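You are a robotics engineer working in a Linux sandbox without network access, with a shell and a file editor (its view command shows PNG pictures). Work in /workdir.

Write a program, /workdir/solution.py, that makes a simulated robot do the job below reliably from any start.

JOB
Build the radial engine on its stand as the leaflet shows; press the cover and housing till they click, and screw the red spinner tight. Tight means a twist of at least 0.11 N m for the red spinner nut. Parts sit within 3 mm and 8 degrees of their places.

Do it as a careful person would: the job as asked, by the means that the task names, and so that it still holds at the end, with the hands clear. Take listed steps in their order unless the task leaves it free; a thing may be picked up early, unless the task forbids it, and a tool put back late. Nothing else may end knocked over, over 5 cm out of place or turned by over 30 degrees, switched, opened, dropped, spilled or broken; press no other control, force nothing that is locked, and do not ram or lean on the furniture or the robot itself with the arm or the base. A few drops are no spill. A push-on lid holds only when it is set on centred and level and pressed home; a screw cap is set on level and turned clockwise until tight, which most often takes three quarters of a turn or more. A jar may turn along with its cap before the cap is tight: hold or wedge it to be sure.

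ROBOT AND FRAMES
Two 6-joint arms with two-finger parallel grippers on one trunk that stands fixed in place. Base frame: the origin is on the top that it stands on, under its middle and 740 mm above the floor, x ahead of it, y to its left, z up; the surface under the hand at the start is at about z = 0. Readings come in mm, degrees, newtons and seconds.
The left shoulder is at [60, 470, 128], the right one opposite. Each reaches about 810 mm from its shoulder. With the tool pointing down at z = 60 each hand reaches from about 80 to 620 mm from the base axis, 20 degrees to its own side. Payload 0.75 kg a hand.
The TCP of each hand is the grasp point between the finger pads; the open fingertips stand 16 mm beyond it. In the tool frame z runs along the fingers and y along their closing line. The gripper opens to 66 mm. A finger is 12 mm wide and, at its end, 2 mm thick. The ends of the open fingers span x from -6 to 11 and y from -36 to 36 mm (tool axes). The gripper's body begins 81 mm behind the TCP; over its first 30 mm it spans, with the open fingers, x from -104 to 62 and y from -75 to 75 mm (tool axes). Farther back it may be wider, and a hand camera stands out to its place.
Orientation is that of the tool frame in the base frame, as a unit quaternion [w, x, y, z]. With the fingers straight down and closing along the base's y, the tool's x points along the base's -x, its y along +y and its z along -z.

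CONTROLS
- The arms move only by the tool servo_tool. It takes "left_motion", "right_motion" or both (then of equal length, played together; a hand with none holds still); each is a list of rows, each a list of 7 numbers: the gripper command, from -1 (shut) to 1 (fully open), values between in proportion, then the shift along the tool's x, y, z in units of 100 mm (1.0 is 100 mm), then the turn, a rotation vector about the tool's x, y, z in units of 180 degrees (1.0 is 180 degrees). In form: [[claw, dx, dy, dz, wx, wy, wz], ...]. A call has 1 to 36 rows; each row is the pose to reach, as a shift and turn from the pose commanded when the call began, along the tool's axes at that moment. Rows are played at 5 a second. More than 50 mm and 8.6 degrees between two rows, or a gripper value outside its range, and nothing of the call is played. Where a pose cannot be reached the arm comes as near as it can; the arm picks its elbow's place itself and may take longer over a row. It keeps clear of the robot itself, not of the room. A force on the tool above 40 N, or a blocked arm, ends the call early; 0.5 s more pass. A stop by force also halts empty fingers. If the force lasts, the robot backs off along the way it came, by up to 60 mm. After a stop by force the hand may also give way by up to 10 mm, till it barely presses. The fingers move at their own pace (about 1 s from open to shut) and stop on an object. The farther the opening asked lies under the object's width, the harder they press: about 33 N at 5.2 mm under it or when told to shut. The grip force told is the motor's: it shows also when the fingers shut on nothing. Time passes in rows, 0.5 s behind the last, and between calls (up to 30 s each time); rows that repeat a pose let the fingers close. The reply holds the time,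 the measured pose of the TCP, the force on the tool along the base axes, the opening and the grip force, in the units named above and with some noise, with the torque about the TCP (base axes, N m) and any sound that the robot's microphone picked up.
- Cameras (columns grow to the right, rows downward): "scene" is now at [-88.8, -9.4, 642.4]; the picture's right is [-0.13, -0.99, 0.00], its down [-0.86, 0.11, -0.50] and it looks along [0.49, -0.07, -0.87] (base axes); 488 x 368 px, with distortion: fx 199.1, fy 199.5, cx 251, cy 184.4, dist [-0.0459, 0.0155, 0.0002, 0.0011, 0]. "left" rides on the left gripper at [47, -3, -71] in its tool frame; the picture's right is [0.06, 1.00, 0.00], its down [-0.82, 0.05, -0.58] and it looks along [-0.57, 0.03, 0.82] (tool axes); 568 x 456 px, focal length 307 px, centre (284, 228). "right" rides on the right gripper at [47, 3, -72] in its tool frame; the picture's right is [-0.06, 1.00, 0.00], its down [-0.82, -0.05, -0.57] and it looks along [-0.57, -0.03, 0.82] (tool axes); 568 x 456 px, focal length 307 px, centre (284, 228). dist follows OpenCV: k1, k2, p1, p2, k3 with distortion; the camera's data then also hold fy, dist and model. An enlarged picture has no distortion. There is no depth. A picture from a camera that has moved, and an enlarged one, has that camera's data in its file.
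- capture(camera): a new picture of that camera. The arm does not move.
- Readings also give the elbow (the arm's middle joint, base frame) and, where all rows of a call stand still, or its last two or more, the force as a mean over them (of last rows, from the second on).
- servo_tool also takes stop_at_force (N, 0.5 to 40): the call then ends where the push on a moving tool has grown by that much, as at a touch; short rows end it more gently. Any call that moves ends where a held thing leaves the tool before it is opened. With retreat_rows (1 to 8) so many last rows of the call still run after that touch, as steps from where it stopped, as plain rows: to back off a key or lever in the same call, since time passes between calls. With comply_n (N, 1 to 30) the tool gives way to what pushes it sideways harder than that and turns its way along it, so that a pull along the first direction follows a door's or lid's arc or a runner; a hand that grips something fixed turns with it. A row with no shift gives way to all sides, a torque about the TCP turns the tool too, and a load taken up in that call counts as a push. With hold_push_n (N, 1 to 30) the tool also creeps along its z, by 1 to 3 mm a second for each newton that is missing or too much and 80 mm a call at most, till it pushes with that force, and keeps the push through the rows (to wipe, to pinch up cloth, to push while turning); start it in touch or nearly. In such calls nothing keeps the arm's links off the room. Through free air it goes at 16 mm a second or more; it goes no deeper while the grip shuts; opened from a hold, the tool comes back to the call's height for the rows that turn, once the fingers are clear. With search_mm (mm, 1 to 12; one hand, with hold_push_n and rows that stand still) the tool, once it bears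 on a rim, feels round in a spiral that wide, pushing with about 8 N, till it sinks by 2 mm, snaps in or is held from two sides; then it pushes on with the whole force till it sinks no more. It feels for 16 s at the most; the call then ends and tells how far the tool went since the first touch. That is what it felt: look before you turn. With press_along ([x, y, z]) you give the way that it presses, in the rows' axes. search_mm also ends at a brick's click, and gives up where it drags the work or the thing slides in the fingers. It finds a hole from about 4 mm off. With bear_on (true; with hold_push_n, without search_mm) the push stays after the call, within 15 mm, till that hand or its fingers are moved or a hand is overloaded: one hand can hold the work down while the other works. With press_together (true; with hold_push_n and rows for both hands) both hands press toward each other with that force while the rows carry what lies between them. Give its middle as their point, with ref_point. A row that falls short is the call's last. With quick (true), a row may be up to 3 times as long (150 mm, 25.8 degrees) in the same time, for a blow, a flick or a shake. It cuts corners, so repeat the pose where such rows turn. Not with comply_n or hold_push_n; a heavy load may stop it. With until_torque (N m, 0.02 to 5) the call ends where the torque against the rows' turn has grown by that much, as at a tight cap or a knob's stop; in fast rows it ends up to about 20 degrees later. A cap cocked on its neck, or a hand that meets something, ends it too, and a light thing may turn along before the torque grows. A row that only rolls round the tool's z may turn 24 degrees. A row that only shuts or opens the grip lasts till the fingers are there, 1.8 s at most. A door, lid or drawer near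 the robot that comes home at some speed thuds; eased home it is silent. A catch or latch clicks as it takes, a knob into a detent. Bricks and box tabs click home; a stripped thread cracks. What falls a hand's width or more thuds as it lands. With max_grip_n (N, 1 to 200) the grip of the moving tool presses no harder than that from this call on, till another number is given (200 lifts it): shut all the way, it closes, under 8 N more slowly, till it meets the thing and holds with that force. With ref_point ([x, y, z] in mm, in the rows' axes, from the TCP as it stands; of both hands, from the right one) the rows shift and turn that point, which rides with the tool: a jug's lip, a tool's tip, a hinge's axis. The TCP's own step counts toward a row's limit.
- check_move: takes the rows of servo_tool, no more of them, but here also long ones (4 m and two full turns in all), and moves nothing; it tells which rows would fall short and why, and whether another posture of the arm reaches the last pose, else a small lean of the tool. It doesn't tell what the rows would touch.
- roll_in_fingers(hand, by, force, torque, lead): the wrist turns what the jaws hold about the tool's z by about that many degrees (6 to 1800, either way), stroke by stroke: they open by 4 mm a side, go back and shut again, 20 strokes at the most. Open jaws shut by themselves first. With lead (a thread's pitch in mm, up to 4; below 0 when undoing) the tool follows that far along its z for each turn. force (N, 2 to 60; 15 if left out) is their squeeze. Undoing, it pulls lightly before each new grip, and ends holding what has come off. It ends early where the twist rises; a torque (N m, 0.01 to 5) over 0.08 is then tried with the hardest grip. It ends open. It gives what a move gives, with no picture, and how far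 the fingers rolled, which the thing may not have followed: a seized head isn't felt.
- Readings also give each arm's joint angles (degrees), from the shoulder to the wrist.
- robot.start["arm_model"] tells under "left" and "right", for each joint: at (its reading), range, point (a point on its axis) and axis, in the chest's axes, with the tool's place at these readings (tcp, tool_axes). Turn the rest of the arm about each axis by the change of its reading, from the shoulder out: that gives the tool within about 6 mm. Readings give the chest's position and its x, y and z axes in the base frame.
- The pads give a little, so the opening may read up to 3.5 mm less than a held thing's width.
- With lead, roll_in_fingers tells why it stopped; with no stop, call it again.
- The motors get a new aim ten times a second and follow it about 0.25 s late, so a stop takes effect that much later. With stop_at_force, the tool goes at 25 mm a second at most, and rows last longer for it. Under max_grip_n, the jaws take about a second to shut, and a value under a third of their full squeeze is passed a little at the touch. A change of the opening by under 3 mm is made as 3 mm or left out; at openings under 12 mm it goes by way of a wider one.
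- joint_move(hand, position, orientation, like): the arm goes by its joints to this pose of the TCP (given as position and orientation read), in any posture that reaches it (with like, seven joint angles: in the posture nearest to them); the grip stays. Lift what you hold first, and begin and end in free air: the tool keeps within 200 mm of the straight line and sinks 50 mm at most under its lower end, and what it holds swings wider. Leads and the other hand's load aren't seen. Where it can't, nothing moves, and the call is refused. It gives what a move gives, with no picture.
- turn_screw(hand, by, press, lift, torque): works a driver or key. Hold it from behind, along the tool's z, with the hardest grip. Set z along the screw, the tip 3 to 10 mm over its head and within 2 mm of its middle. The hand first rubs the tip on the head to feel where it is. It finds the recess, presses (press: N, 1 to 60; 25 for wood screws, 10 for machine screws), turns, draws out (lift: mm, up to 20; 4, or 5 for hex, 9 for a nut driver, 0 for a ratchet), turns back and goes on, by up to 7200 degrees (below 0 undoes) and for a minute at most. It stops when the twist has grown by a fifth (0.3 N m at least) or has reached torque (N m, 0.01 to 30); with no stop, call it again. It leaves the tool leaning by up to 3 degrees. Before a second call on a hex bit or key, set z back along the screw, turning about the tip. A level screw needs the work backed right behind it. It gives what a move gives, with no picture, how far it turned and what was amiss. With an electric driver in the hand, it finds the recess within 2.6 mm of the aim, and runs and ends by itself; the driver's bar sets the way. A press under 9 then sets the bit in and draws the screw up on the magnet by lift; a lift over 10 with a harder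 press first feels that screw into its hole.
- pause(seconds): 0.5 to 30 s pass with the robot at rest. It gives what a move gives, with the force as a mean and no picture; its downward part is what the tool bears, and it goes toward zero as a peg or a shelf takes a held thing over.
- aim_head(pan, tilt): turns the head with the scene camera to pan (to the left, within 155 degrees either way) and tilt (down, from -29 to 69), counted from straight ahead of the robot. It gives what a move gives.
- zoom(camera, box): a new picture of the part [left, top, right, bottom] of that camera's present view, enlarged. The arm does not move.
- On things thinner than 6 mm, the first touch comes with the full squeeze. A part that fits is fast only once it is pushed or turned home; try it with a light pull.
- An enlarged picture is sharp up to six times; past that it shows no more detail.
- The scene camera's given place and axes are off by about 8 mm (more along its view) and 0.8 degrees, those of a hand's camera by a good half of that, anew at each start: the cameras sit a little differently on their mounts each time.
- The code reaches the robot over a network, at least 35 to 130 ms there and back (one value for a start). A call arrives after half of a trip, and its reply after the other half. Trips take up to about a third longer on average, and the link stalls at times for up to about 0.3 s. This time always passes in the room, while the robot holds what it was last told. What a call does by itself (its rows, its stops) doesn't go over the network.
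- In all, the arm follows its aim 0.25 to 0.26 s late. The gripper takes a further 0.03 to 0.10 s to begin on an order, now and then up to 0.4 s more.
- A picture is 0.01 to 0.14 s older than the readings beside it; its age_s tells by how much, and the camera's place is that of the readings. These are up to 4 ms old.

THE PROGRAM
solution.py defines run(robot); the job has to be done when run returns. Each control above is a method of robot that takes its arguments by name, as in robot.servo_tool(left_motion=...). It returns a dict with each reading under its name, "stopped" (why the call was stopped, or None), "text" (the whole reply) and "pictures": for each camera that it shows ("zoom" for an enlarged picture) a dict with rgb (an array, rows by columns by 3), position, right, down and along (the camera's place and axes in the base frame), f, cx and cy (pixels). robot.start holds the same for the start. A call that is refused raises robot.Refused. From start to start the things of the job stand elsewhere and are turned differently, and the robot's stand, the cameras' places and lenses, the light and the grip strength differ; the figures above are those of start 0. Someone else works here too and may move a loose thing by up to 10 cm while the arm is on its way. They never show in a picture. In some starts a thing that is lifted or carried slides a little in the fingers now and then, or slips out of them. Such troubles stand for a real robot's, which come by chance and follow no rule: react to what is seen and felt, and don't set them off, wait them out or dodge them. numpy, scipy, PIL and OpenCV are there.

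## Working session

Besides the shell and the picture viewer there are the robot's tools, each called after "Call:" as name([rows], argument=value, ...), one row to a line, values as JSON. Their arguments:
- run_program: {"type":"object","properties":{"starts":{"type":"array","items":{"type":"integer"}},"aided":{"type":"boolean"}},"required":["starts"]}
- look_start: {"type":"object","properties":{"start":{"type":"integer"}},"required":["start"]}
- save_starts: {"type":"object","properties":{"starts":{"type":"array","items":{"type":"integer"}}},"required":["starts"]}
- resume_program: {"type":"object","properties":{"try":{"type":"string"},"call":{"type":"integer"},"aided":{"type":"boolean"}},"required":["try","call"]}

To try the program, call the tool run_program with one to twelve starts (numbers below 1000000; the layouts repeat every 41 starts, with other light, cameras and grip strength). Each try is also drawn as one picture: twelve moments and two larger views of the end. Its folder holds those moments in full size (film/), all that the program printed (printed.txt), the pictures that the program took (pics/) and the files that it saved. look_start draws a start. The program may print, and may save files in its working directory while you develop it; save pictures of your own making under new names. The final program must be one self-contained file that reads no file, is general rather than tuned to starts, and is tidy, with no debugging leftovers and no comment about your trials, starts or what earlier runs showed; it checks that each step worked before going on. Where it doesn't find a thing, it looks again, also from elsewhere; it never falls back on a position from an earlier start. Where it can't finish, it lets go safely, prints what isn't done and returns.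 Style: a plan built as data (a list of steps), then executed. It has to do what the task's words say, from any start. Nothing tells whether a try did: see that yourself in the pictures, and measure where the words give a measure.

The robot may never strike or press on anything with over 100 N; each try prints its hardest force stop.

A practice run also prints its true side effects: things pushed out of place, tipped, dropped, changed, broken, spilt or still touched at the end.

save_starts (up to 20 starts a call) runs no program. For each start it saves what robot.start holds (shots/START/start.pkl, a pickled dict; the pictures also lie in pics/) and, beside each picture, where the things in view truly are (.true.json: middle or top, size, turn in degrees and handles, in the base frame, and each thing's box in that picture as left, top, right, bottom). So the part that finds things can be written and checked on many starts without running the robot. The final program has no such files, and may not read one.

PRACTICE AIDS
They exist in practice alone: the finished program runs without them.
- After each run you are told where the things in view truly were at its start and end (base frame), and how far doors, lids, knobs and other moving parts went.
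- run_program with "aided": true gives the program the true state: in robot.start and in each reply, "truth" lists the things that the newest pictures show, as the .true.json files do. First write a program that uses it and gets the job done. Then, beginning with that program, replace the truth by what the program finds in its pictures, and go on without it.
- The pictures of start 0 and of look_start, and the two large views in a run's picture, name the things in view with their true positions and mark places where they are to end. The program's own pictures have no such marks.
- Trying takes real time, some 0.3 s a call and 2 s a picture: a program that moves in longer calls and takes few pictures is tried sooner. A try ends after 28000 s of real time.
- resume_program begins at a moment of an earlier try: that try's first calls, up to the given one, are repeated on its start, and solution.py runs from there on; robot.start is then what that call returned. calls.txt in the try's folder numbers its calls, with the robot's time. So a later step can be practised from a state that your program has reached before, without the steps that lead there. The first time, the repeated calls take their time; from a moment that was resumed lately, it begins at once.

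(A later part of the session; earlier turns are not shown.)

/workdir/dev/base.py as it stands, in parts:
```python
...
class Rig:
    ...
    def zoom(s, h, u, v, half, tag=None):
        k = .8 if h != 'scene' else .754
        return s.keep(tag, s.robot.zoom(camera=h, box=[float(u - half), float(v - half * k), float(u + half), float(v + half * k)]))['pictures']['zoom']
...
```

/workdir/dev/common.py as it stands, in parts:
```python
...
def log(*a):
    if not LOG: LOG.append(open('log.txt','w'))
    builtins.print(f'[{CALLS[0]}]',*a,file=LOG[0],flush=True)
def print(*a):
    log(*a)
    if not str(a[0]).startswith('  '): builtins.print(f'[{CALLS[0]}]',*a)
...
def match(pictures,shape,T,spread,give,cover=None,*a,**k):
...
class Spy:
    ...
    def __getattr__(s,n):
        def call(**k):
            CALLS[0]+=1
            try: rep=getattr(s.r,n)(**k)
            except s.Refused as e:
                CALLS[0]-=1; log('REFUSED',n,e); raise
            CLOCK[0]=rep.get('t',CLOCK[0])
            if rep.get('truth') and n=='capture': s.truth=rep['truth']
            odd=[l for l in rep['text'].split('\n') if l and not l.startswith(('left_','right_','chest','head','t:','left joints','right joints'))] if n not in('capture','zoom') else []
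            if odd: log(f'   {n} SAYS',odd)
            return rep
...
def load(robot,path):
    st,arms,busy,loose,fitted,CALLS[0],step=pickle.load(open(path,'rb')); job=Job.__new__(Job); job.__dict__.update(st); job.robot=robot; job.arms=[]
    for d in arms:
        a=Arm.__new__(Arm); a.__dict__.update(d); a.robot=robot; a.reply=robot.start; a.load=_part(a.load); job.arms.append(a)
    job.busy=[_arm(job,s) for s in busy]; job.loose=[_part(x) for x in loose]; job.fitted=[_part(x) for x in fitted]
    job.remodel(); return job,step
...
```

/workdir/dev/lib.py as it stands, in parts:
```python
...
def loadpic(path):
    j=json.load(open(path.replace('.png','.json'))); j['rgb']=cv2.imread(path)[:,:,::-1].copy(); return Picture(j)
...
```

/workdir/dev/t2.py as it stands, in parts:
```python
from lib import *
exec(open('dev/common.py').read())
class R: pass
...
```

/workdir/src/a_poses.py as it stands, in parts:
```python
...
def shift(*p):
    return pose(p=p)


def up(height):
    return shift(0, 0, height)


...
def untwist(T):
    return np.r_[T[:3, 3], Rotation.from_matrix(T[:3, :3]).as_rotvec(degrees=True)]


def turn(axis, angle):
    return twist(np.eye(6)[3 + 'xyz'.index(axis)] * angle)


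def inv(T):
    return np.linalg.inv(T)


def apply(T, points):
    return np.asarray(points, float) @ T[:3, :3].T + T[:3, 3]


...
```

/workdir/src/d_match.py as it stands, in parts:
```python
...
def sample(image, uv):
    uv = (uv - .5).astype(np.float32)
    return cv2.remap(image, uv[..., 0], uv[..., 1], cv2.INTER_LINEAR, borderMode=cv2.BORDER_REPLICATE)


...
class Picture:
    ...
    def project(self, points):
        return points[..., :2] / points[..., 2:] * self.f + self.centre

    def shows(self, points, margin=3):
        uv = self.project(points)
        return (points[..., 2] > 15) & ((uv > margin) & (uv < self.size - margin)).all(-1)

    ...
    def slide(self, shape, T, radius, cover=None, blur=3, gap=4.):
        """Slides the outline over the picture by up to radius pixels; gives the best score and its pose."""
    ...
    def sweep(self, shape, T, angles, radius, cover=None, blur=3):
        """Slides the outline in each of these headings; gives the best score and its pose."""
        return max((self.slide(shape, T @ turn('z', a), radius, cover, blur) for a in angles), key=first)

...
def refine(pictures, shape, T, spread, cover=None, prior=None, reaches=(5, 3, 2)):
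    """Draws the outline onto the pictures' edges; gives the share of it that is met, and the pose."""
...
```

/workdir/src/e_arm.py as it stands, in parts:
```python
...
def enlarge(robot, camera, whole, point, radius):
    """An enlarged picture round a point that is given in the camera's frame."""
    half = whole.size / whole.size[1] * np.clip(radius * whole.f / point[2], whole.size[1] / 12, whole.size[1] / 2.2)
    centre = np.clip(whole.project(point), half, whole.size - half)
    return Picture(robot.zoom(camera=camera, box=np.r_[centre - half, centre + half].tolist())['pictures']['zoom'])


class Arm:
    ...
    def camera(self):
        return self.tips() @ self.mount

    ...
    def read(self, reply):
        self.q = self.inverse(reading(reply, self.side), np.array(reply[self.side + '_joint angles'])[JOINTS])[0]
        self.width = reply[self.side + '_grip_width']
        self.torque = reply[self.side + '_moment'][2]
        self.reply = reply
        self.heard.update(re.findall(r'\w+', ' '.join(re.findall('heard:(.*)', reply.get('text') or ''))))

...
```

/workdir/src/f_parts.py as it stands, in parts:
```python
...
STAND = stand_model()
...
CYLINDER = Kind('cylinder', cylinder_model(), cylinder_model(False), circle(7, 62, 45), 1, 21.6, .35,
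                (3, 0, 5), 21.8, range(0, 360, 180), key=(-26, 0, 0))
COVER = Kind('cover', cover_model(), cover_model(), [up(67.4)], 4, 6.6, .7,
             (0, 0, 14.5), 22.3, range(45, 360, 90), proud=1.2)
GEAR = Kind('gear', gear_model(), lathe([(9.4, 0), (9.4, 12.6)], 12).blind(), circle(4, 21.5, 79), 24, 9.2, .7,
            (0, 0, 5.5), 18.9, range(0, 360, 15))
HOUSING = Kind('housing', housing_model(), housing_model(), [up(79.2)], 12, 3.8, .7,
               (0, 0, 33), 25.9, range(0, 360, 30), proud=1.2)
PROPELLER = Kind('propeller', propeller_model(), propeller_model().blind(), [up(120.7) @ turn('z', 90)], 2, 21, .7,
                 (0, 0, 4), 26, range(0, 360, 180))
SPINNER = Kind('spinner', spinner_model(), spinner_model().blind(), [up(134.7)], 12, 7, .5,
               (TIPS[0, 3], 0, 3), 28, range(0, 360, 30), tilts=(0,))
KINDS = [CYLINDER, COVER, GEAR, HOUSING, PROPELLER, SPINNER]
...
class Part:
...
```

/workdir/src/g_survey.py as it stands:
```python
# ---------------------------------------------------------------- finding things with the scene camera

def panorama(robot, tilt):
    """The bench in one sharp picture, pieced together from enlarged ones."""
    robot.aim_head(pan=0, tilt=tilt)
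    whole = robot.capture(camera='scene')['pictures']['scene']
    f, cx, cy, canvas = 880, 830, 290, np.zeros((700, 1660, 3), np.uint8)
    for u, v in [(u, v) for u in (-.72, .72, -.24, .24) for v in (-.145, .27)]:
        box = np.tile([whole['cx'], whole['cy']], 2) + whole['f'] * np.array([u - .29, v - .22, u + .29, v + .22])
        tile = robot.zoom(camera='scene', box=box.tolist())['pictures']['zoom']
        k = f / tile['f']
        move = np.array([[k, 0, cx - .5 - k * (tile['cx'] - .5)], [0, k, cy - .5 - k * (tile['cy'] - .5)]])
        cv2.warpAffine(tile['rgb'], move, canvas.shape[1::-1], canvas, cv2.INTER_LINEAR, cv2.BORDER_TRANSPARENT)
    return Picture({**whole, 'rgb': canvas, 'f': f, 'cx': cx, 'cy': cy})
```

Call:
run_program(starts=[13,14,15,16,17,18,19], aided=true)

```text
start 13: the program ran to its end; ended at 20 s after 40 calls; force stops 0; side effects: none; picture: runs/034_start13/film.png
truly, at the start (base frame, mm): finned cylinder middle [447.0, 347.0, 18.0], turned -93.0 degrees; finned cylinder middle [507.0, 321.0, 18.0], turned 82.0 degrees; finned cylinder middle [365.0, -128.0, 18.0], turned -102.0 degrees; finned cylinder middle [387.0, 454.0, 15.0], turned 0.0 degrees; finned cylinder middle [327.0, 300.0, 18.0], turned -26.0 degrees; finned cylinder middle [383.0, 159.0, 18.0], turned 65.0 degrees; finned cylinder middle [277.0, 417.0, 18.0], turned -146.0 degrees; planet gear middle [493.0, -31.0, 12.0], turned 63.0 degrees; planet gear middle [314.0, -201.0, 12.0], turned 8.0 degrees; planet gear middle [476.0, -402.0, 12.0], turned 51.0 degrees; planet gear middle [462.0, -350.0, 12.0], turned -4.0 degrees; wooden propeller middle [181.0, -259.0, 10.0], turned 84.0 degrees; crankcase cover middle [445.0, -190.0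, 18.0], turned -90.0 degrees; blue gear housing middle [377.0, -428.0, 35.0], turned 18.0 degrees; red spinner nut middle [230.0, -89.0, 21.0], turned -76.0 degrees; putty pack middle [309.0, -655.0, 14.0], turned -90.0 degrees
truly, at the end (base frame, mm): finned cylinder middle [447.0, 347.0, 18.0], turned -93.0 degrees; finned cylinder middle [507.0, 321.0, 18.0], turned 82.0 degrees; finned cylinder middle [365.0, -128.0, 18.0], turned -102.0 degrees; finned cylinder middle [387.0, 454.0, 15.0], turned 0.0 degrees; finned cylinder middle [327.0, 300.0, 18.0], turned -26.0 degrees; finned cylinder middle [383.0, 159.0, 18.0], turned 65.0 degrees; finned cylinder middle [277.0, 417.0, 18.0], turned -146.0 degrees; planet gear middle [493.0, -31.0, 12.0], turned 63.0 degrees; planet gear middle [314.0, -201.0, 12.0], turned 8.0 degrees; planet gear middle [476.0, -402.0, 12.0], turned 51.0 degrees; planet gear middle [462.0, -350.0, 12.0], turned -4.0 degrees; wooden propeller middle [181.0, -259.0, 10.0], turned 84.0 degrees; crankcase cover middle [445.0, -190.0, 18.0], turned -90.0 degrees; blue gear housing middle [377.0, -428.0, 35.0], turned 18.0 degrees; red spinner nut middle [230.0, -89.0, 21.0], turned -76.0 degrees; grass pack middle [241.0, -655.0, 12.0], turned -91.0 degrees
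[6] Trouble: -14.125 is not a number from 0 to 488.
[6] failed: find the stand and the parts
[8] Trouble: -14.125 is not a number from 0 to 488.
[8] failed: recover
[10] Trouble: -14.125 is not a number from 0 to 488.
[10] failed: find the stand and the parts
[12] Trouble: -14.125 is not a number from 0 to 488.
[12] failed: recover
[14] Trouble: -14.125 is not a number from 0 to 488.
[14] failed: find the stand and the parts
[16] Trouble: -14.125 is not a number from 0 to 488.
[16] failed: recover
[18] Trouble: -14.125 is not a number from 0 to 488.
[18] failed: find the stand and the parts
[20] Trouble: -14.125 is not a number from 0 to 488.
[20] failed: recover
[22] Trouble: -14.125 is not a number from 0 to 488.
[22] failed: find the stand and the parts
[24] Trouble: -14.125 is not a number from 0 to 488.
[24] failed: recover
[26] Trouble: -14.125 is not a number from 0 to 488.
[26] failed: find the stand and the parts
[28] Trouble: -14.125 is not a number from 0 to 488.
[28] failed: recover
[28] Not done: find the stand and the parts; calibrate the right arm; calibrate the left arm; fit cylinder 1; fit cylinder 2; fit cylinder 3; fit cylinder 4; fit cylinder 5; fit cylinder 6; fit cylinder 7; set the cover on; press the cover till it clicks; fit gear 1; fit gear 2; fit gear 3; fit gear 4; set the housing on; press the housing till it clicks; put the propeller on; start the spinner on its thread; screw the spinner tight; make sure that both catches still hold; set the propeller straight; take the hands away
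[28] end t 19.4 real 24

start 14: the program ran to its end; ended at 12 s after 14 calls; force stops 0; side effects: none; picture: runs/034_start14/film.png
truly, at the start (base frame, mm): finned cylinder middle [430.0, 447.0, 17.0], turned -146.0 degrees; finned cylinder middle [330.0, 261.0, 18.0], turned 178.0 degrees; finned cylinder middle [446.0, 139.0, 18.0], turned 149.0 degrees; finned cylinder middle [341.0, 333.0, 18.0], turned 96.0 degrees; finned cylinder middle [497.0, 414.0, 18.0], turned 77.0 degrees; finned cylinder middle [417.0, 217.0, 18.0], turned 151.0 degrees; finned cylinder middle [304.0, 423.0, 18.0], turned 151.0 degrees; planet gear middle [441.0, -107.0, 12.0], turned 69.0 degrees; planet gear middle [328.0, -273.0, 12.0], turned 54.0 degrees; planet gear middle [402.0, -361.0, 12.0], turned -21.0 degrees; planet gear middle [387.0, -295.0, 12.0], turned -12.0 degrees; wooden propeller middle [210.0, -275.0, 12.0], turned -62.0 degrees; crankcase cover middle [445.0, -190.0, 18.0], turned -90.0 degrees; blue gear housing middle [478.0, -371.0, 37.0], turned 158.0 degrees; red spinner nut middle [195.0, 93.0, 21.0], turned -55.0 degrees; engine stand middle [372.0, 15.0, 40.0], turned -90.0 degrees
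truly, at the end (base frame, mm): finned cylinder middle [430.0, 447.0, 17.0], turned -146.0 degrees; finned cylinder middle [330.0, 261.0, 18.0], turned 178.0 degrees; finned cylinder middle [446.0, 139.0, 18.0], turned 149.0 degrees; finned cylinder middle [341.0, 333.0, 18.0], turned 96.0 degrees; finned cylinder middle [497.0, 414.0, 18.0], turned 77.0 degrees; finned cylinder middle [417.0, 217.0, 18.0], turned 151.0 degrees; finned cylinder middle [304.0, 423.0, 18.0], turned 151.0 degrees; planet gear middle [441.0, -107.0, 12.0], turned 69.0 degrees; planet gear middle [328.0, -273.0, 12.0], turned 54.0 degrees; planet gear middle [402.0, -361.0, 12.0], turned -21.0 degrees; planet gear middle [387.0, -295.0, 12.0], turned -12.0 degrees; wooden propeller middle [210.0, -275.0, 12.0], turned -62.0 degrees; crankcase cover middle [445.0, -190.0, 18.0], turned -90.0 degrees; blue gear housing middle [478.0, -371.0, 37.0], turned 158.0 degrees; red spinner nut middle [195.0, 93.0, 21.0], turned -55.0 degrees; grass pack middle [241.0, -655.0, 12.0], turned -91.0 degrees
[14] end t 10.2 real 15

start 15: the program ran to its end; ended at 11 s after 14 calls; force stops 0; side effects: none; picture: runs/034_start15/film.png
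truly, at the start (base frame, mm): finned cylinder middle [380.0, 371.0, 18.0], turned 45.0 degrees; finned cylinder middle [331.0, 308.0, 18.0], turned -5.0 degrees; finned cylinder middle [484.0, 198.0, 18.0], turned 175.0 degrees; finned cylinder middle [513.0, 385.0, 17.0], turned 167.0 degrees; finned cylinder middle [330.0, 253.0, 18.0], turned 92.0 degrees; finned cylinder middle [349.0, 169.0, 18.0], turned 92.0 degrees; finned cylinder middle [210.0, 98.0, 18.0], turned 107.0 degrees; planet gear middle [334.0, -99.0, 12.0], turned 119.0 degrees; planet gear middle [349.0, -284.0, 12.0], turned -126.0 degrees; planet gear middle [403.0, -320.0, 12.0], turned 159.0 degrees; planet gear middle [447.0, -400.0, 12.0], turned -23.0 degrees; wooden propeller middle [193.0, -260.0, 12.0], turned -20.0 degrees; crankcase cover middle [435.0, -170.0, 18.0], turned 119.0 degrees; blue gear housing middle [336.0, -425.0, 36.0], turned -81.0 degrees; red spinner nut middle [157.0, 95.0, 16.0], turned -105.0 degrees; engine stand middle [372.0, 15.0, 40.0], turned -90.0 degrees
truly, at the end (base frame, mm): finned cylinder middle [380.0, 371.0, 18.0], turned 45.0 degrees; finned cylinder middle [331.0, 308.0, 18.0], turned -5.0 degrees; finned cylinder middle [484.0, 198.0, 18.0], turned 175.0 degrees; finned cylinder middle [513.0, 385.0, 17.0], turned 167.0 degrees; finned cylinder middle [330.0, 253.0, 18.0], turned 92.0 degrees; finned cylinder middle [349.0, 169.0, 18.0], turned 92.0 degrees; finned cylinder middle [210.0, 98.0, 18.0], turned 107.0 degrees; planet gear middle [334.0, -99.0, 12.0], turned 119.0 degrees; planet gear middle [349.0, -284.0, 12.0], turned -126.0 degrees; planet gear middle [403.0, -320.0, 12.0], turned 159.0 degrees; planet gear middle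 [447.0, -400.0, 12.0], turned -23.0 degrees; wooden propeller middle [193.0, -260.0, 12.0], turned -20.0 degrees; crankcase cover middle [435.0, -170.0, 18.0], turned 119.0 degrees; blue gear housing middle [336.0, -425.0, 36.0], turned -81.0 degrees; red spinner nut middle [157.0, 95.0, 16.0], turned -105.0 degrees; grass pack middle [241.0, -655.0, 12.0], turned -91.0 degrees
[14] end t 10.7 real 17

start 16: the program ran to its end; ended at 23 s after 40 calls; force stops 0; side effects: none; picture: runs/034_start16/film.png
truly, at the start (base frame, mm): finned cylinder middle [362.0, 439.0, 18.0], turned -177.0 degrees; finned cylinder middle [493.0, 392.0, 18.0], turned -104.0 degrees; finned cylinder middle [423.0, 177.0, 18.0], turned 8.0 degrees; finned cylinder middle [475.0, 268.0, 18.0], turned 94.0 degrees; finned cylinder middle [322.0, 360.0, 18.0], turned -110.0 degrees; finned cylinder middle [347.0, 151.0, 18.0], turned -126.0 degrees; finned cylinder middle [239.0, 378.0, 18.0], turned -69.0 degrees; planet gear middle [351.0, -202.0, 12.0], turned -12.0 degrees; planet gear middle [313.0, -266.0, 12.0], turned 147.0 degrees; planet gear middle [527.0, -282.0, 9.0], turned -49.0 degrees; planet gear middle [398.0, -249.0, 12.0], turned -85.0 degrees; wooden propeller middle [186.0, -189.0, 11.0], turned -87.0 degrees; crankcase cover middle [434.0, -145.0, 18.0], turned 19.0 degrees; blue gear housing middle [440.0, -409.0, 37.0], turned 124.0 degrees; red spinner nut middle [116.0, 236.0, 16.0], turned -146.0 degrees; engine stand middle [372.0, 15.0, 40.0], turned -90.0 degrees
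truly, at the end (base frame, mm): finned cylinder middle [362.0, 439.0, 18.0], turned -177.0 degrees; finned cylinder middle [493.0, 392.0, 18.0], turned -104.0 degrees; finned cylinder middle [423.0, 177.0, 18.0], turned 8.0 degrees; finned cylinder middle [475.0, 268.0, 18.0], turned 94.0 degrees; finned cylinder middle [322.0, 360.0, 18.0], turned -110.0 degrees; finned cylinder middle [347.0, 151.0, 18.0], turned -126.0 degrees; finned cylinder middle [239.0, 378.0, 18.0], turned -69.0 degrees; planet gear middle [351.0, -202.0, 12.0], turned -12.0 degrees; planet gear middle [313.0, -266.0, 12.0], turned 147.0 degrees; planet gear middle [527.0, -282.0, 9.0], turned -49.0 degrees; planet gear middle [398.0, -249.0, 12.0], turned -85.0 degrees; wooden propeller middle [186.0, -189.0, 11.0], turned -87.0 degrees; crankcase cover middle [434.0, -145.0, 18.0], turned 19.0 degrees; blue gear housing middle [440.0, -409.0, 37.0], turned 124.0 degrees; red spinner nut middle [116.0, 236.0, 16.0], turned -146.0 degrees; grass pack middle [241.0, -655.0, 12.0], turned -91.0 degrees
[6] Trouble: -8.266999999999996 is not a number from 0 to 488.
[6] failed: find the stand and the parts
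[8] Trouble: -8.266999999999996 is not a number from 0 to 488.
[8] failed: recover
[10] Trouble: -8.266999999999996 is not a number from 0 to 488.
[10] failed: find the stand and the parts
[12] Trouble: -8.266999999999996 is not a number from 0 to 488.
[12] failed: recover
[14] Trouble: -8.266999999999996 is not a number from 0 to 488.
[14] failed: find the stand and the parts
[16] Trouble: -8.266999999999996 is not a number from 0 to 488.
[16] failed: recover
[18] Trouble: -8.266999999999996 is not a number from 0 to 488.
[18] failed: find the stand and the parts
[20] Trouble: -8.266999999999996 is not a number from 0 to 488.
[20] failed: recover
[22] Trouble: -8.266999999999996 is not a number from 0 to 488.
[22] failed: find the stand and the parts
[24] Trouble: -8.266999999999996 is not a number from 0 to 488.
[24] failed: recover
[26] Trouble: -8.266999999999996 is not a number from 0 to 488.
[26] failed: find the stand and the parts
[28] Trouble: -8.266999999999996 is not a number from 0 to 488.
[28] failed: recover
[28] Not done: find the stand and the parts; calibrate the right arm; calibrate the left arm; fit cylinder 1; fit cylinder 2; fit cylinder 3; fit cylinder 4; fit cylinder 5; fit cylinder 6; fit cylinder 7; set the cover on; press the cover till it clicks; fit gear 1; fit gear 2; fit gear 3; fit gear 4; set the housing on; press the housing till it clicks; put the propeller on; start the spinner on its thread; screw the spinner tight; make sure that both catches still hold; set the propeller straight; take the hands away
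[28] end t 22.9 real 27

start 17: the program ran to its end; ended at 25 s after 64 calls; force stops 0; side effects: none; picture: runs/034_start17/film.png
truly, at the start (base frame, mm): finned cylinder middle [350.0, 464.0, 16.0], turned -87.0 degrees; finned cylinder middle [533.0, 318.0, 15.0], turned 99.0 degrees; finned cylinder middle [451.0, 222.0, 18.0], turned -52.0 degrees; finned cylinder middle [461.0, 453.0, 16.0], turned 119.0 degrees; finned cylinder middle [431.0, 370.0, 18.0], turned -66.0 degrees; finned cylinder middle [362.0, 182.0, 18.0], turned 171.0 degrees; finned cylinder middle [227.0, 454.0, 16.0], turned -97.0 degrees; planet gear middle [356.0, -189.0, 12.0], turned -177.0 degrees; planet gear middle [333.0, -427.0, 7.0], turned 169.0 degrees; planet gear middle [372.0, -413.0, 12.0], turned -148.0 degrees; planet gear middle [316.0, -267.0, 12.0], turned -111.0 degrees; wooden propeller middle [220.0, -37.0, 12.0], turned -85.0 degrees; crankcase cover middle [445.0, -190.0, 18.0], turned -90.0 degrees; blue gear housing middle [425.0, -323.0, 37.0], turned 28.0 degrees; red spinner nut middle [208.0, 240.0, 21.0], turned 168.0 degrees; putty pack middle [309.0, -655.0, 14.0], turned -90.0 degrees
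truly, at the end (base frame, mm): finned cylinder middle [350.0, 464.0, 16.0], turned -87.0 degrees; finned cylinder middle [533.0, 318.0, 15.0], turned 99.0 degrees; finned cylinder middle [451.0, 222.0, 18.0], turned -52.0 degrees; finned cylinder middle [461.0, 453.0, 16.0], turned 119.0 degrees; finned cylinder middle [431.0, 370.0, 18.0], turned -66.0 degrees; finned cylinder middle [362.0, 182.0, 18.0], turned 171.0 degrees; finned cylinder middle [227.0, 454.0, 16.0], turned -97.0 degrees; planet gear middle [356.0, -189.0, 12.0], turned -177.0 degrees; planet gear middle [333.0, -427.0, 7.0], turned 169.0 degrees; planet gear middle [372.0, -413.0, 12.0], turned -148.0 degrees; planet gear middle [316.0, -267.0, 12.0], turned -111.0 degrees; wooden propeller middle [220.0, -37.0, 12.0], turned -85.0 degrees; crankcase cover middle [445.0, -190.0, 18.0], turned -90.0 degrees; blue gear housing middle [425.0, -323.0, 37.0], turned 28.0 degrees; red spinner nut middle [208.0, 240.0, 21.0], turned 168.0 degrees; grass pack middle [241.0, -655.0, 12.0], turned -91.0 degrees
[8] Trouble: 496.63199999999995 is not a number from 0 to 488.
[8] failed: find the stand and the parts
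[12] Trouble: 496.63199999999995 is not a number from 0 to 488.
[12] failed: recover
[16] Trouble: 496.63199999999995 is not a number from 0 to 488.
[16] failed: find the stand and the parts
[20] Trouble: 496.63199999999995 is not a number from 0 to 488.
[20] failed: recover
[24] Trouble: 496.63199999999995 is not a number from 0 to 488.
[24] failed: find the stand and the parts
[28] Trouble: 496.63199999999995 is not a number from 0 to 488.
[28] failed: recover
[32] Trouble: 496.63199999999995 is not a number from 0 to 488.
[32] failed: find the stand and the parts
[36] Trouble: 496.63199999999995 is not a number from 0 to 488.
[36] failed: recover
[40] Trouble: 496.63199999999995 is not a number from 0 to 488.
[40] failed: find the stand and the parts
[44] Trouble: 496.63199999999995 is not a number from 0 to 488.
[44] failed: recover
[48] Trouble: 496.63199999999995 is not a number from 0 to 488.
[48] failed: find the stand and the parts
[52] Trouble: 496.63199999999995 is not a number from 0 to 488.
[52] failed: recover
[52] Not done: find the stand and the parts; calibrate the right arm; calibrate the left arm; fit cylinder 1; fit cylinder 2; fit cylinder 3; fit cylinder 4; fit cylinder 5; fit cylinder 6; fit cylinder 7; set the cover on; press the cover till it clicks; fit gear 1; fit gear 2; fit gear 3; fit gear 4; set the housing on; press the housing till it clicks; put the propeller on; start the spinner on its thread; screw the spinner tight; make sure that both catches still hold; set the propeller straight; take the hands away
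[52] end t 24.7 real 37

start 18: the program ran to its end; ended at 11 s after 14 calls; force stops 0; side effects: none; picture: runs/034_start18/film.png
truly, at the start (base frame, mm): finned cylinder middle [520.0, 266.0, 17.0], turned -47.0 degrees; finned cylinder middle [512.0, 425.0, 18.0], turned 87.0 degrees; finned cylinder middle [487.0, -11.0, 18.0], turned -79.0 degrees; finned cylinder middle [398.0, 275.0, 18.0], turned -29.0 degrees; finned cylinder middle [443.0, 354.0, 18.0], turned 43.0 degrees; finned cylinder middle [417.0, 209.0, 18.0], turned -14.0 degrees; finned cylinder middle [218.0, 399.0, 18.0], turned 129.0 degrees; planet gear middle [363.0, -98.0, 12.0], turned 86.0 degrees; planet gear middle [527.0, -275.0, 9.0], turned -155.0 degrees; planet gear middle [371.0, -392.0, 12.0], turned -100.0 degrees; planet gear middle [526.0, -376.0, 10.0], turned 24.0 degrees; wooden propeller middle [247.0, -334.0, 12.0], turned 71.0 degrees; crankcase cover middle [440.0, -204.0, 18.0], turned 13.0 degrees; blue gear housing middle [445.0, -320.0, 37.0], turned -90.0 degrees; red spinner nut middle [253.0, 14.0, 21.0], turned 19.0 degrees; engine stand middle [372.0, 15.0, 40.0], turned -90.0 degrees
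truly, at the end (base frame, mm): finned cylinder middle [520.0, 266.0, 17.0], turned -47.0 degrees; finned cylinder middle [512.0, 425.0, 18.0], turned 87.0 degrees; finned cylinder middle [487.0, -11.0, 18.0], turned -79.0 degrees; finned cylinder middle [398.0, 275.0, 18.0], turned -29.0 degrees; finned cylinder middle [443.0, 354.0, 18.0], turned 43.0 degrees; finned cylinder middle [417.0, 209.0, 18.0], turned -14.0 degrees; finned cylinder middle [218.0, 399.0, 18.0], turned 129.0 degrees; planet gear middle [363.0, -98.0, 12.0], turned 86.0 degrees; planet gear middle [527.0, -275.0, 9.0], turned -155.0 degrees; planet gear middle [371.0, -392.0, 12.0], turned -100.0 degrees; planet gear middle [526.0, -376.0, 10.0], turned 24.0 degrees; wooden propeller middle [247.0, -334.0, 12.0], turned 71.0 degrees; crankcase cover middle [440.0, -204.0, 18.0], turned 13.0 degrees; blue gear housing middle [445.0, -320.0, 37.0], turned -90.0 degrees; red spinner nut middle [253.0, 14.0, 21.0], turned 19.0 degrees; grass pack middle [241.0, -655.0, 12.0], turned -91.0 degrees
[14] end t 10.0 real 14

start 19: the program ran to its end; ended at 8 s after 14 calls; force stops 0; side effects: none; picture: runs/034_start19/film.png
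truly, at the start (base frame, mm): finned cylinder middle [422.0, 458.0, 16.0], turned -99.0 degrees; finned cylinder middle [499.0, 358.0, 18.0], turned 139.0 degrees; finned cylinder middle [454.0, 157.0, 18.0], turned 91.0 degrees; finned cylinder middle [535.0, 436.0, 16.0], turned -178.0 degrees; finned cylinder middle [317.0, 308.0, 18.0], turned -22.0 degrees; finned cylinder middle [343.0, 221.0, 18.0], turned 158.0 degrees; finned cylinder middle [263.0, 420.0, 18.0], turned 162.0 degrees; planet gear middle [495.0, 87.0, 12.0], turned 95.0 degrees; planet gear middle [531.0, -300.0, 7.0], turned 139.0 degrees; planet gear middle [472.0, -295.0, 12.0], turned -159.0 degrees; planet gear middle [370.0, -376.0, 12.0], turned 8.0 degrees; wooden propeller middle [181.0, -253.0, 11.0], turned 1.0 degrees; crankcase cover middle [445.0, -190.0, 18.0], turned -90.0 degrees; blue gear housing middle [494.0, -385.0, 37.0], turned 53.0 degrees; red spinner nut middle [299.0, -110.0, 21.0], turned -148.0 degrees; putty pack middle [309.0, -655.0, 14.0], turned -90.0 degrees
truly, at the end (base frame, mm): finned cylinder middle [422.0, 458.0, 16.0], turned -99.0 degrees; finned cylinder middle [499.0, 358.0, 18.0], turned 139.0 degrees; finned cylinder middle [454.0, 157.0, 18.0], turned 91.0 degrees; finned cylinder middle [535.0, 436.0, 16.0], turned -178.0 degrees; finned cylinder middle [317.0, 308.0, 18.0], turned -22.0 degrees; finned cylinder middle [343.0, 221.0, 18.0], turned 158.0 degrees; finned cylinder middle [263.0, 420.0, 18.0], turned 162.0 degrees; planet gear middle [495.0, 87.0, 12.0], turned 95.0 degrees; planet gear middle [531.0, -300.0, 7.0], turned 139.0 degrees; planet gear middle [472.0, -295.0, 12.0], turned -159.0 degrees; planet gear middle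 [370.0, -376.0, 12.0], turned 8.0 degrees; wooden propeller middle [181.0, -253.0, 11.0], turned 1.0 degrees; crankcase cover middle [445.0, -190.0, 18.0], turned -90.0 degrees; blue gear housing middle [494.0, -385.0, 37.0], turned 53.0 degrees; red spinner nut middle [299.0, -110.0, 21.0], turned -148.0 degrees; grass pack middle [241.0, -655.0, 12.0], turned -91.0 degrees
[14] end t 7.1 real 13
```

```bash
cd /workdir && python3 - <<'EOF'
s=open('src/g_survey.py').read()
s=s.replace('''    for u, v in [(u, v) for u in (-.72, .72, -.24, .24) for v in (-.145, .27)]:
        box = np.tile([whole['cx'], whole['cy']], 2) + whole['f'] * np.array([u - .29, v - .22, u + .29, v + .22])
        tile = robot.zoom(camera='scene', box=box.tolist())['pictures']['zoom']
''','''    size, half = np.array(whole['rgb'].shape[1::-1]), whole['f'] * np.array([.29, .22])
    for u, v in [(u, v) for u in (-.72, .72, -.24, .24) for v in (-.145, .27)]:
        centre = np.clip([whole['cx'] + whole['f'] * u, whole['cy'] + whole['f'] * v], half + .1, size - half - .1)
        tile = robot.zoom(camera='scene', box=np.r_[centre - half, centre + half].tolist())['pictures']['zoom']
''')
open('src/g_survey.py','w').write(s)
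s=open('dev/common.py').read()
s=s.replace("CALLS[0]-=1; log('REFUSED'","log('REFUSED'")
open('dev/common.py','w').write(s)
s=open('src/e_arm.py').read()
s=s.replace("centre = np.clip(whole.project(point), half, whole.size - half)","centre = np.clip(whole.project(point), half + .1, whole.size - half - .1)")
open('src/e_arm.py','w').write(s)
EOF
mkdir -p pans; for d in runs/03[2-4]_start*; do n=${d##*start}; [ -f $d/pan0014.png ] && cp $d/pan0014.png pans/$n.png && cp $d/pan0014.json pans/$n.json; done; ls pans; python3 - <<'EOF'
import cv2,numpy as np
ims=[cv2.resize(cv2.imread(f'/workdir/pans/{n}.png')[60:600,230:1430],None,fx=.55,fy=.55,interpolation=cv2.INTER_AREA) for n in (18,47,48,52,19,15)]
cv2.imwrite('/workdir/m.png',np.vstack([np.hstack(ims[i:i+2]) for i in (0,2,4)]))
EOF
```

```text
14.json
14.png
15.json
15.png
18.json
18.png
19.json
19.png
2.json
2.png
42.json
42.png
47.json
47.png
48.json
48.png
50.json
50.png
51.json
51.png
52.json
52.png
```

View /workdir/m.png

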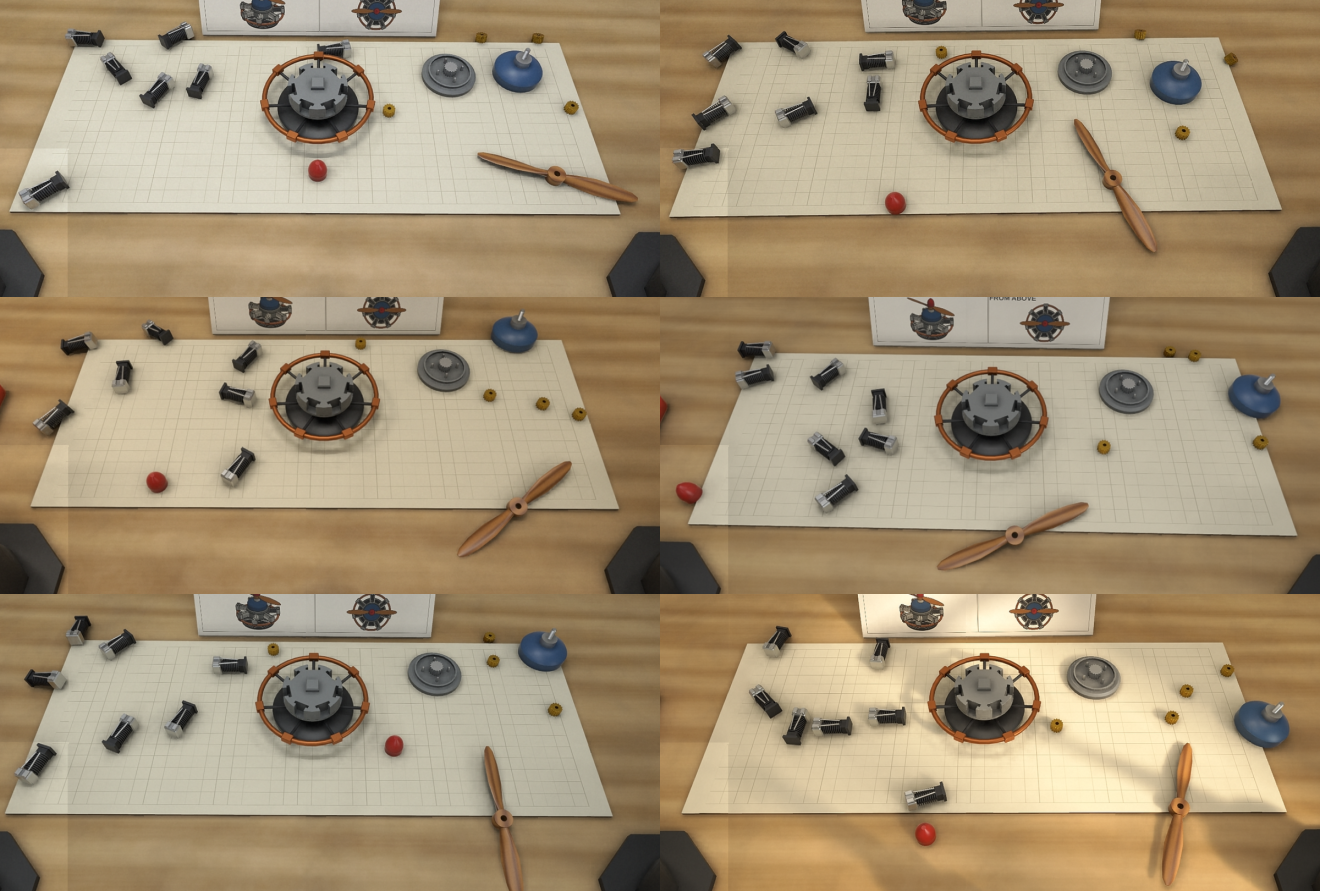

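```bash
cd /workdir && cat >> src/g_survey.py <<'EOF'
GRID = 2.    # mm a pixel in the views from above
SPOTS = np.stack(np.meshgrid(np.arange(20, 640, GRID), np.arange(-560, 560, GRID), indexing='ij'), -1)


def tints(picture, z):
    """The bench at a height, as if seen from above: brightness, redness and yellowness against the board's."""
    points = apply(inv(picture.camera), np.dstack([SPOTS, np.full(SPOTS.shape[:2], z)]))
    colours = picture.smooth[::4, ::4].reshape(-1, 3)
    white = np.median(colours[colours.min(1) >= np.percentile(colours.min(1), 85)], 0)
    r, g, b = np.moveaxis(np.log((sample(picture.smooth, picture.project(points)) + 8) / (white + 8)), -1, 0)
    return np.where(picture.shows(points)[..., None], np.dstack([g, r - g, g - b]), 0).astype(np.float32)


EOF
cat > dev/d1.py <<'EOF'
exec(open('/workdir/dev/lib.py').read())
NAMES={'finned cylinder':CYLINDER,'planet gear':GEAR,'crankcase cover':COVER,'blue gear housing':HOUSING,'wooden propeller':PROPELLER,'red spinner nut':SPINNER}
def true_parts(truth):
    return [Part(NAMES[t['name']],shift(*t['centre'])@turn('z',t['yaw'])@up(-t['size'][2]/2)) for t in truth if t['name'] in NAMES]
def pans():
    for f in sorted(glob.glob('/workdir/pans/*.png'),key=lambda f:int(f.split('/')[-1][:-4])):
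        if len(sys.argv)>1 and f.split('/')[-1][:-4] not in sys.argv[1:]: continue
        yield f.split('/')[-1][:-4],loadpic(f),true_parts(json.load(open(f[:-4]+'.json'))['truth'])
EOF
cat > dev/d2.py <<'EOF'
exec(open('/workdir/dev/d1.py').read())
S={}
for n,pic,parts in pans():
    T=pic.slide(STAND,inv(pic.camera)@shift(370.3,15.1,0),30,None,5)[1]
    sh,T=match([pic],STAND,T,(3,3,6,1,1,3),(20,20,20,2,2,9))
    print(n,round(sh,2),untwist(pic.camera@T))
    pic.camera=shift(370.3,15.1,0)@inv(T)
    def at(P,z):
        t=tints(pic,z); i=np.round((P[:,:2]-SPOTS[0,0])/GRID).astype(int); i=np.clip(i,0,np.array(t.shape[:2])-1); return t[i[:,0],i[:,1]]
    for k in KINDS:
        out=[]
        for p in parts:
            if p.kind is k:
                s,T1=pic.sweep(k.shape,inv(pic.camera)@p.pose,(0,),12); s,T1=refine([pic],k.shape,T1,(9,9,2,5,5,9)); P=pic.camera@T1
                out.append((round(s,2),*(P-p.pose)[:2,3].round(0)))
                pts=k.points[k.points[:,2]>k.height*.25]*[.7,.5 if k is PROPELLER else .7,1]
                c=apply(inv(pic.camera),apply(P,pts)); 
                colours = pic.smooth[::4, ::4].reshape(-1, 3); white = np.median(colours[colours.min(1) >= np.percentile(colours.min(1), 85)], 0)
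                r,g,b=np.log((sample(pic.smooth,pic.project(c)[None])[0]+8)/(white+8)).T
                S.setdefault(k.name,[]).append(np.c_[g,r-g,g-b])
        print('   ',k.name,' '.join('%.2f(%d,%d)'%o for o in out),end='')
    print()
    a=np.linspace(0,6.28,60); S.setdefault('ring',[]).append(at(np.c_[370.3+83*np.cos(a),15.1+83*np.sin(a)],40))
    S.setdefault('wood',[]).append(at(np.c_[np.full(60,570),np.linspace(-500,-200,60)],0))
for k,v in S.items():
    m=np.array([np.median(x,0) for x in v]); print(k,'median',np.median(m,0),'between',m.std(0),'within',np.mean([x.std(0) for x in v],0))
EOF
OMP_NUM_THREADS=1 python3 dev/d2.py
```

```text
2 0.72 [372.19  -0.52   5.71  -0.32  -0.57  -1.08]
    cylinder 0.34(0,0) 0.39(0,0) 0.42(0,0) 0.41(0,0) 0.52(1,0) 0.38(0,-1) 0.52(0,1)    cover 0.64(0,0)    gear 0.35(-1,0) 0.23(-5,-11) 0.35(0,1) 0.28(0,1)    housing 0.71(1,3)    propeller 0.92(0,0)    spinner 0.84(0,0)
14 0.77 [359.77   6.31  -2.02   0.29   0.58  -0.73]
    cylinder 0.43(-1,0) 0.46(0,0) 0.42(-1,0) 0.53(0,0) 0.50(0,0) 0.46(0,0) 0.58(1,-1)    cover 0.72(0,0)    gear 0.39(0,0) 0.26(3,5) 0.31(-1,-7) 0.33(-1,0)    housing 0.84(0,0)    propeller 0.95(0,0)    spinner 0.57(-4,0)
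15 0.76 [373.21   8.86  -1.99  -0.05   0.46   0.1 ]
    cylinder 0.55(0,0) 0.48(0,0) 0.47(0,0) 0.39(0,0) 0.53(0,0) 0.50(0,0) 0.53(0,0)    cover 0.71(0,0)    gear 0.37(0,0) 0.39(0,0) 0.39(-1,1) 0.35(0,0)    housing 0.81(0,3)    propeller 0.87(0,0)    spinner 0.69(-4,0)
18 0.75 [377.28  19.8   11.99   0.58  -0.36   0.11]
    cylinder 0.39(-1,0) 0.49(1,0) 0.40(0,-1) 0.42(0,-1) 0.53(1,0) 0.46(0,0) 0.59(0,0)    cover 0.70(0,0)    gear 0.42(0,0) 0.42(0,1) 0.38(-1,1) 0.43(0,1)    housing 0.83(0,0)    propeller 0.88(0,0)    spinner 0.89(0,0)
19 0.74 [367.57  26.33   1.88   0.65  -0.37  -0.06]
    cylinder 0.44(0,-2) 0.43(-1,-1) 0.45(-1,0) 0.40(0,-2) 0.49(0,-1) 0.47(0,0) 0.58(0,0)    cover 0.69(0,0)    gear 0.34(0,0) 0.23(5,5) 0.31(0,1) 0.37(0,1)    housing 0.80(0,0)    propeller 0.85(1,0)    spinner 0.74(0,0)
42 0.74 [374.53  17.39   6.13  -0.02  -0.55   0.15]
    cylinder 0.43(-1,0) 0.42(1,0) 0.39(0,0) 0.33(0,1) 0.50(1,0) 0.38(-1,0) 0.55(0,0)    cover 0.70(-1,0)    gear 0.17(7,6) 0.20(8,2) 0.21(11,6) 0.23(8,2)    housing 0.84(0,0)    propeller 0.91(0,0)    spinner 0.79(0,0)
47 0.75 [374.21  22.16  14.37  -0.19  -0.73   0.72]
    cylinder 0.45(-1,0) 0.52(0,0) 0.46(0,0) 0.50(-1,0) 0.46(1,-1) 0.50(0,0) 0.64(0,0)    cover 0.69(0,0)    gear 0.36(0,0) 0.44(1,4) 0.39(0,0) 0.18(9,8)    housing 0.87(0,0)    propeller 0.88(0,0)    spinner 0.82(0,0)
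48 0.74 [389.68   9.36  -8.46  -0.38  -1.05  -0.38]
    cylinder 0.48(-1,0) 0.40(0,0) 0.41(0,0) 0.47(0,0) 0.43(-1,0) 0.43(0,0) 0.49(-1,0)    cover 0.66(0,0)    gear 0.28(5,0) 0.35(0,1) 0.16(6,-2) 0.32(0,0)    housing 0.72(-3,0)    propeller 0.86(1,0)    spinner 0.78(0,0)
50 0.75 [385.77  19.09  -5.49   0.33  -0.82  -0.43]
    cylinder 0.53(0,-1) 0.54(0,0) 0.50(0,0) 0.51(-1,0) 0.46(0,-1) 0.43(0,0) 0.51(0,0)    cover 0.69(0,0)    gear 0.20(-5,-10) 0.33(0,1) 0.44(0,1) 0.37(-1,1)    housing 0.82(0,0)    propeller 0.86(0,0)    spinner 0.64(1,1)
51 0.75 [369.62   9.06  11.86  -0.15  -0.54  -0.15]
    cylinder 0.47(-1,0) 0.45(0,0) 0.44(-1,0) 0.47(0,0) 0.50(0,0) 0.50(0,0) 0.54(0,0)    cover 0.72(0,0)    gear 0.35(-1,0) 0.43(0,1) 0.46(-1,1) 0.40(0,0)    housing 0.87(0,0)    propeller 0.91(0,0)    spinner 0.87(0,0)
52 0.74 [353.84  -2.38  -5.88  -0.42   0.24  -1.3 ]
    cylinder 0.40(0,-2) 0.51(1,0) 0.39(0,-1) 0.41(0,-1) 0.47(0,-1) 0.49(0,0) 0.42(1,-1)    cover 0.68(0,1)    gear 0.43(0,0) 0.16(-5,-10) 0.31(0,1) 0.19(6,0)    housing 0.74(1,4)    propeller 0.72(0,0)    spinner 0.65(1,-2)
cylinder median [-1.31 -0.02 -0.09] between [0.15 0.01 0.01] within [0.48 0.02 0.03]
cover median [-0.72 -0.05 -0.1 ] between [0.06 0.01 0.01] within [0.2  0.01 0.01]
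gear median [-0.64  0.23  0.88] between [0.19 0.07 0.32] within [0.26 0.05 0.18]
housing median [-0.7  -0.1  -0.22] between [0.07 0.02 0.02] within [0.24 0.13 0.14]
propeller median [-0.65  0.31  0.31] between [0.05 0.02 0.05] within [0.23 0.03 0.08]
spinner median [-1.33  0.97  0.07] between [0.06 0.04 0.02] within [0.18 0.11 0.06]
ring median [-0.8   0.47  0.43] between [0.04 0.01 0.01] within [0.12 0.03 0.04]
wood median [-0.41  0.15  0.24] between [0.08 0.01 0.01] within [0.08 0.03 0.05]
```

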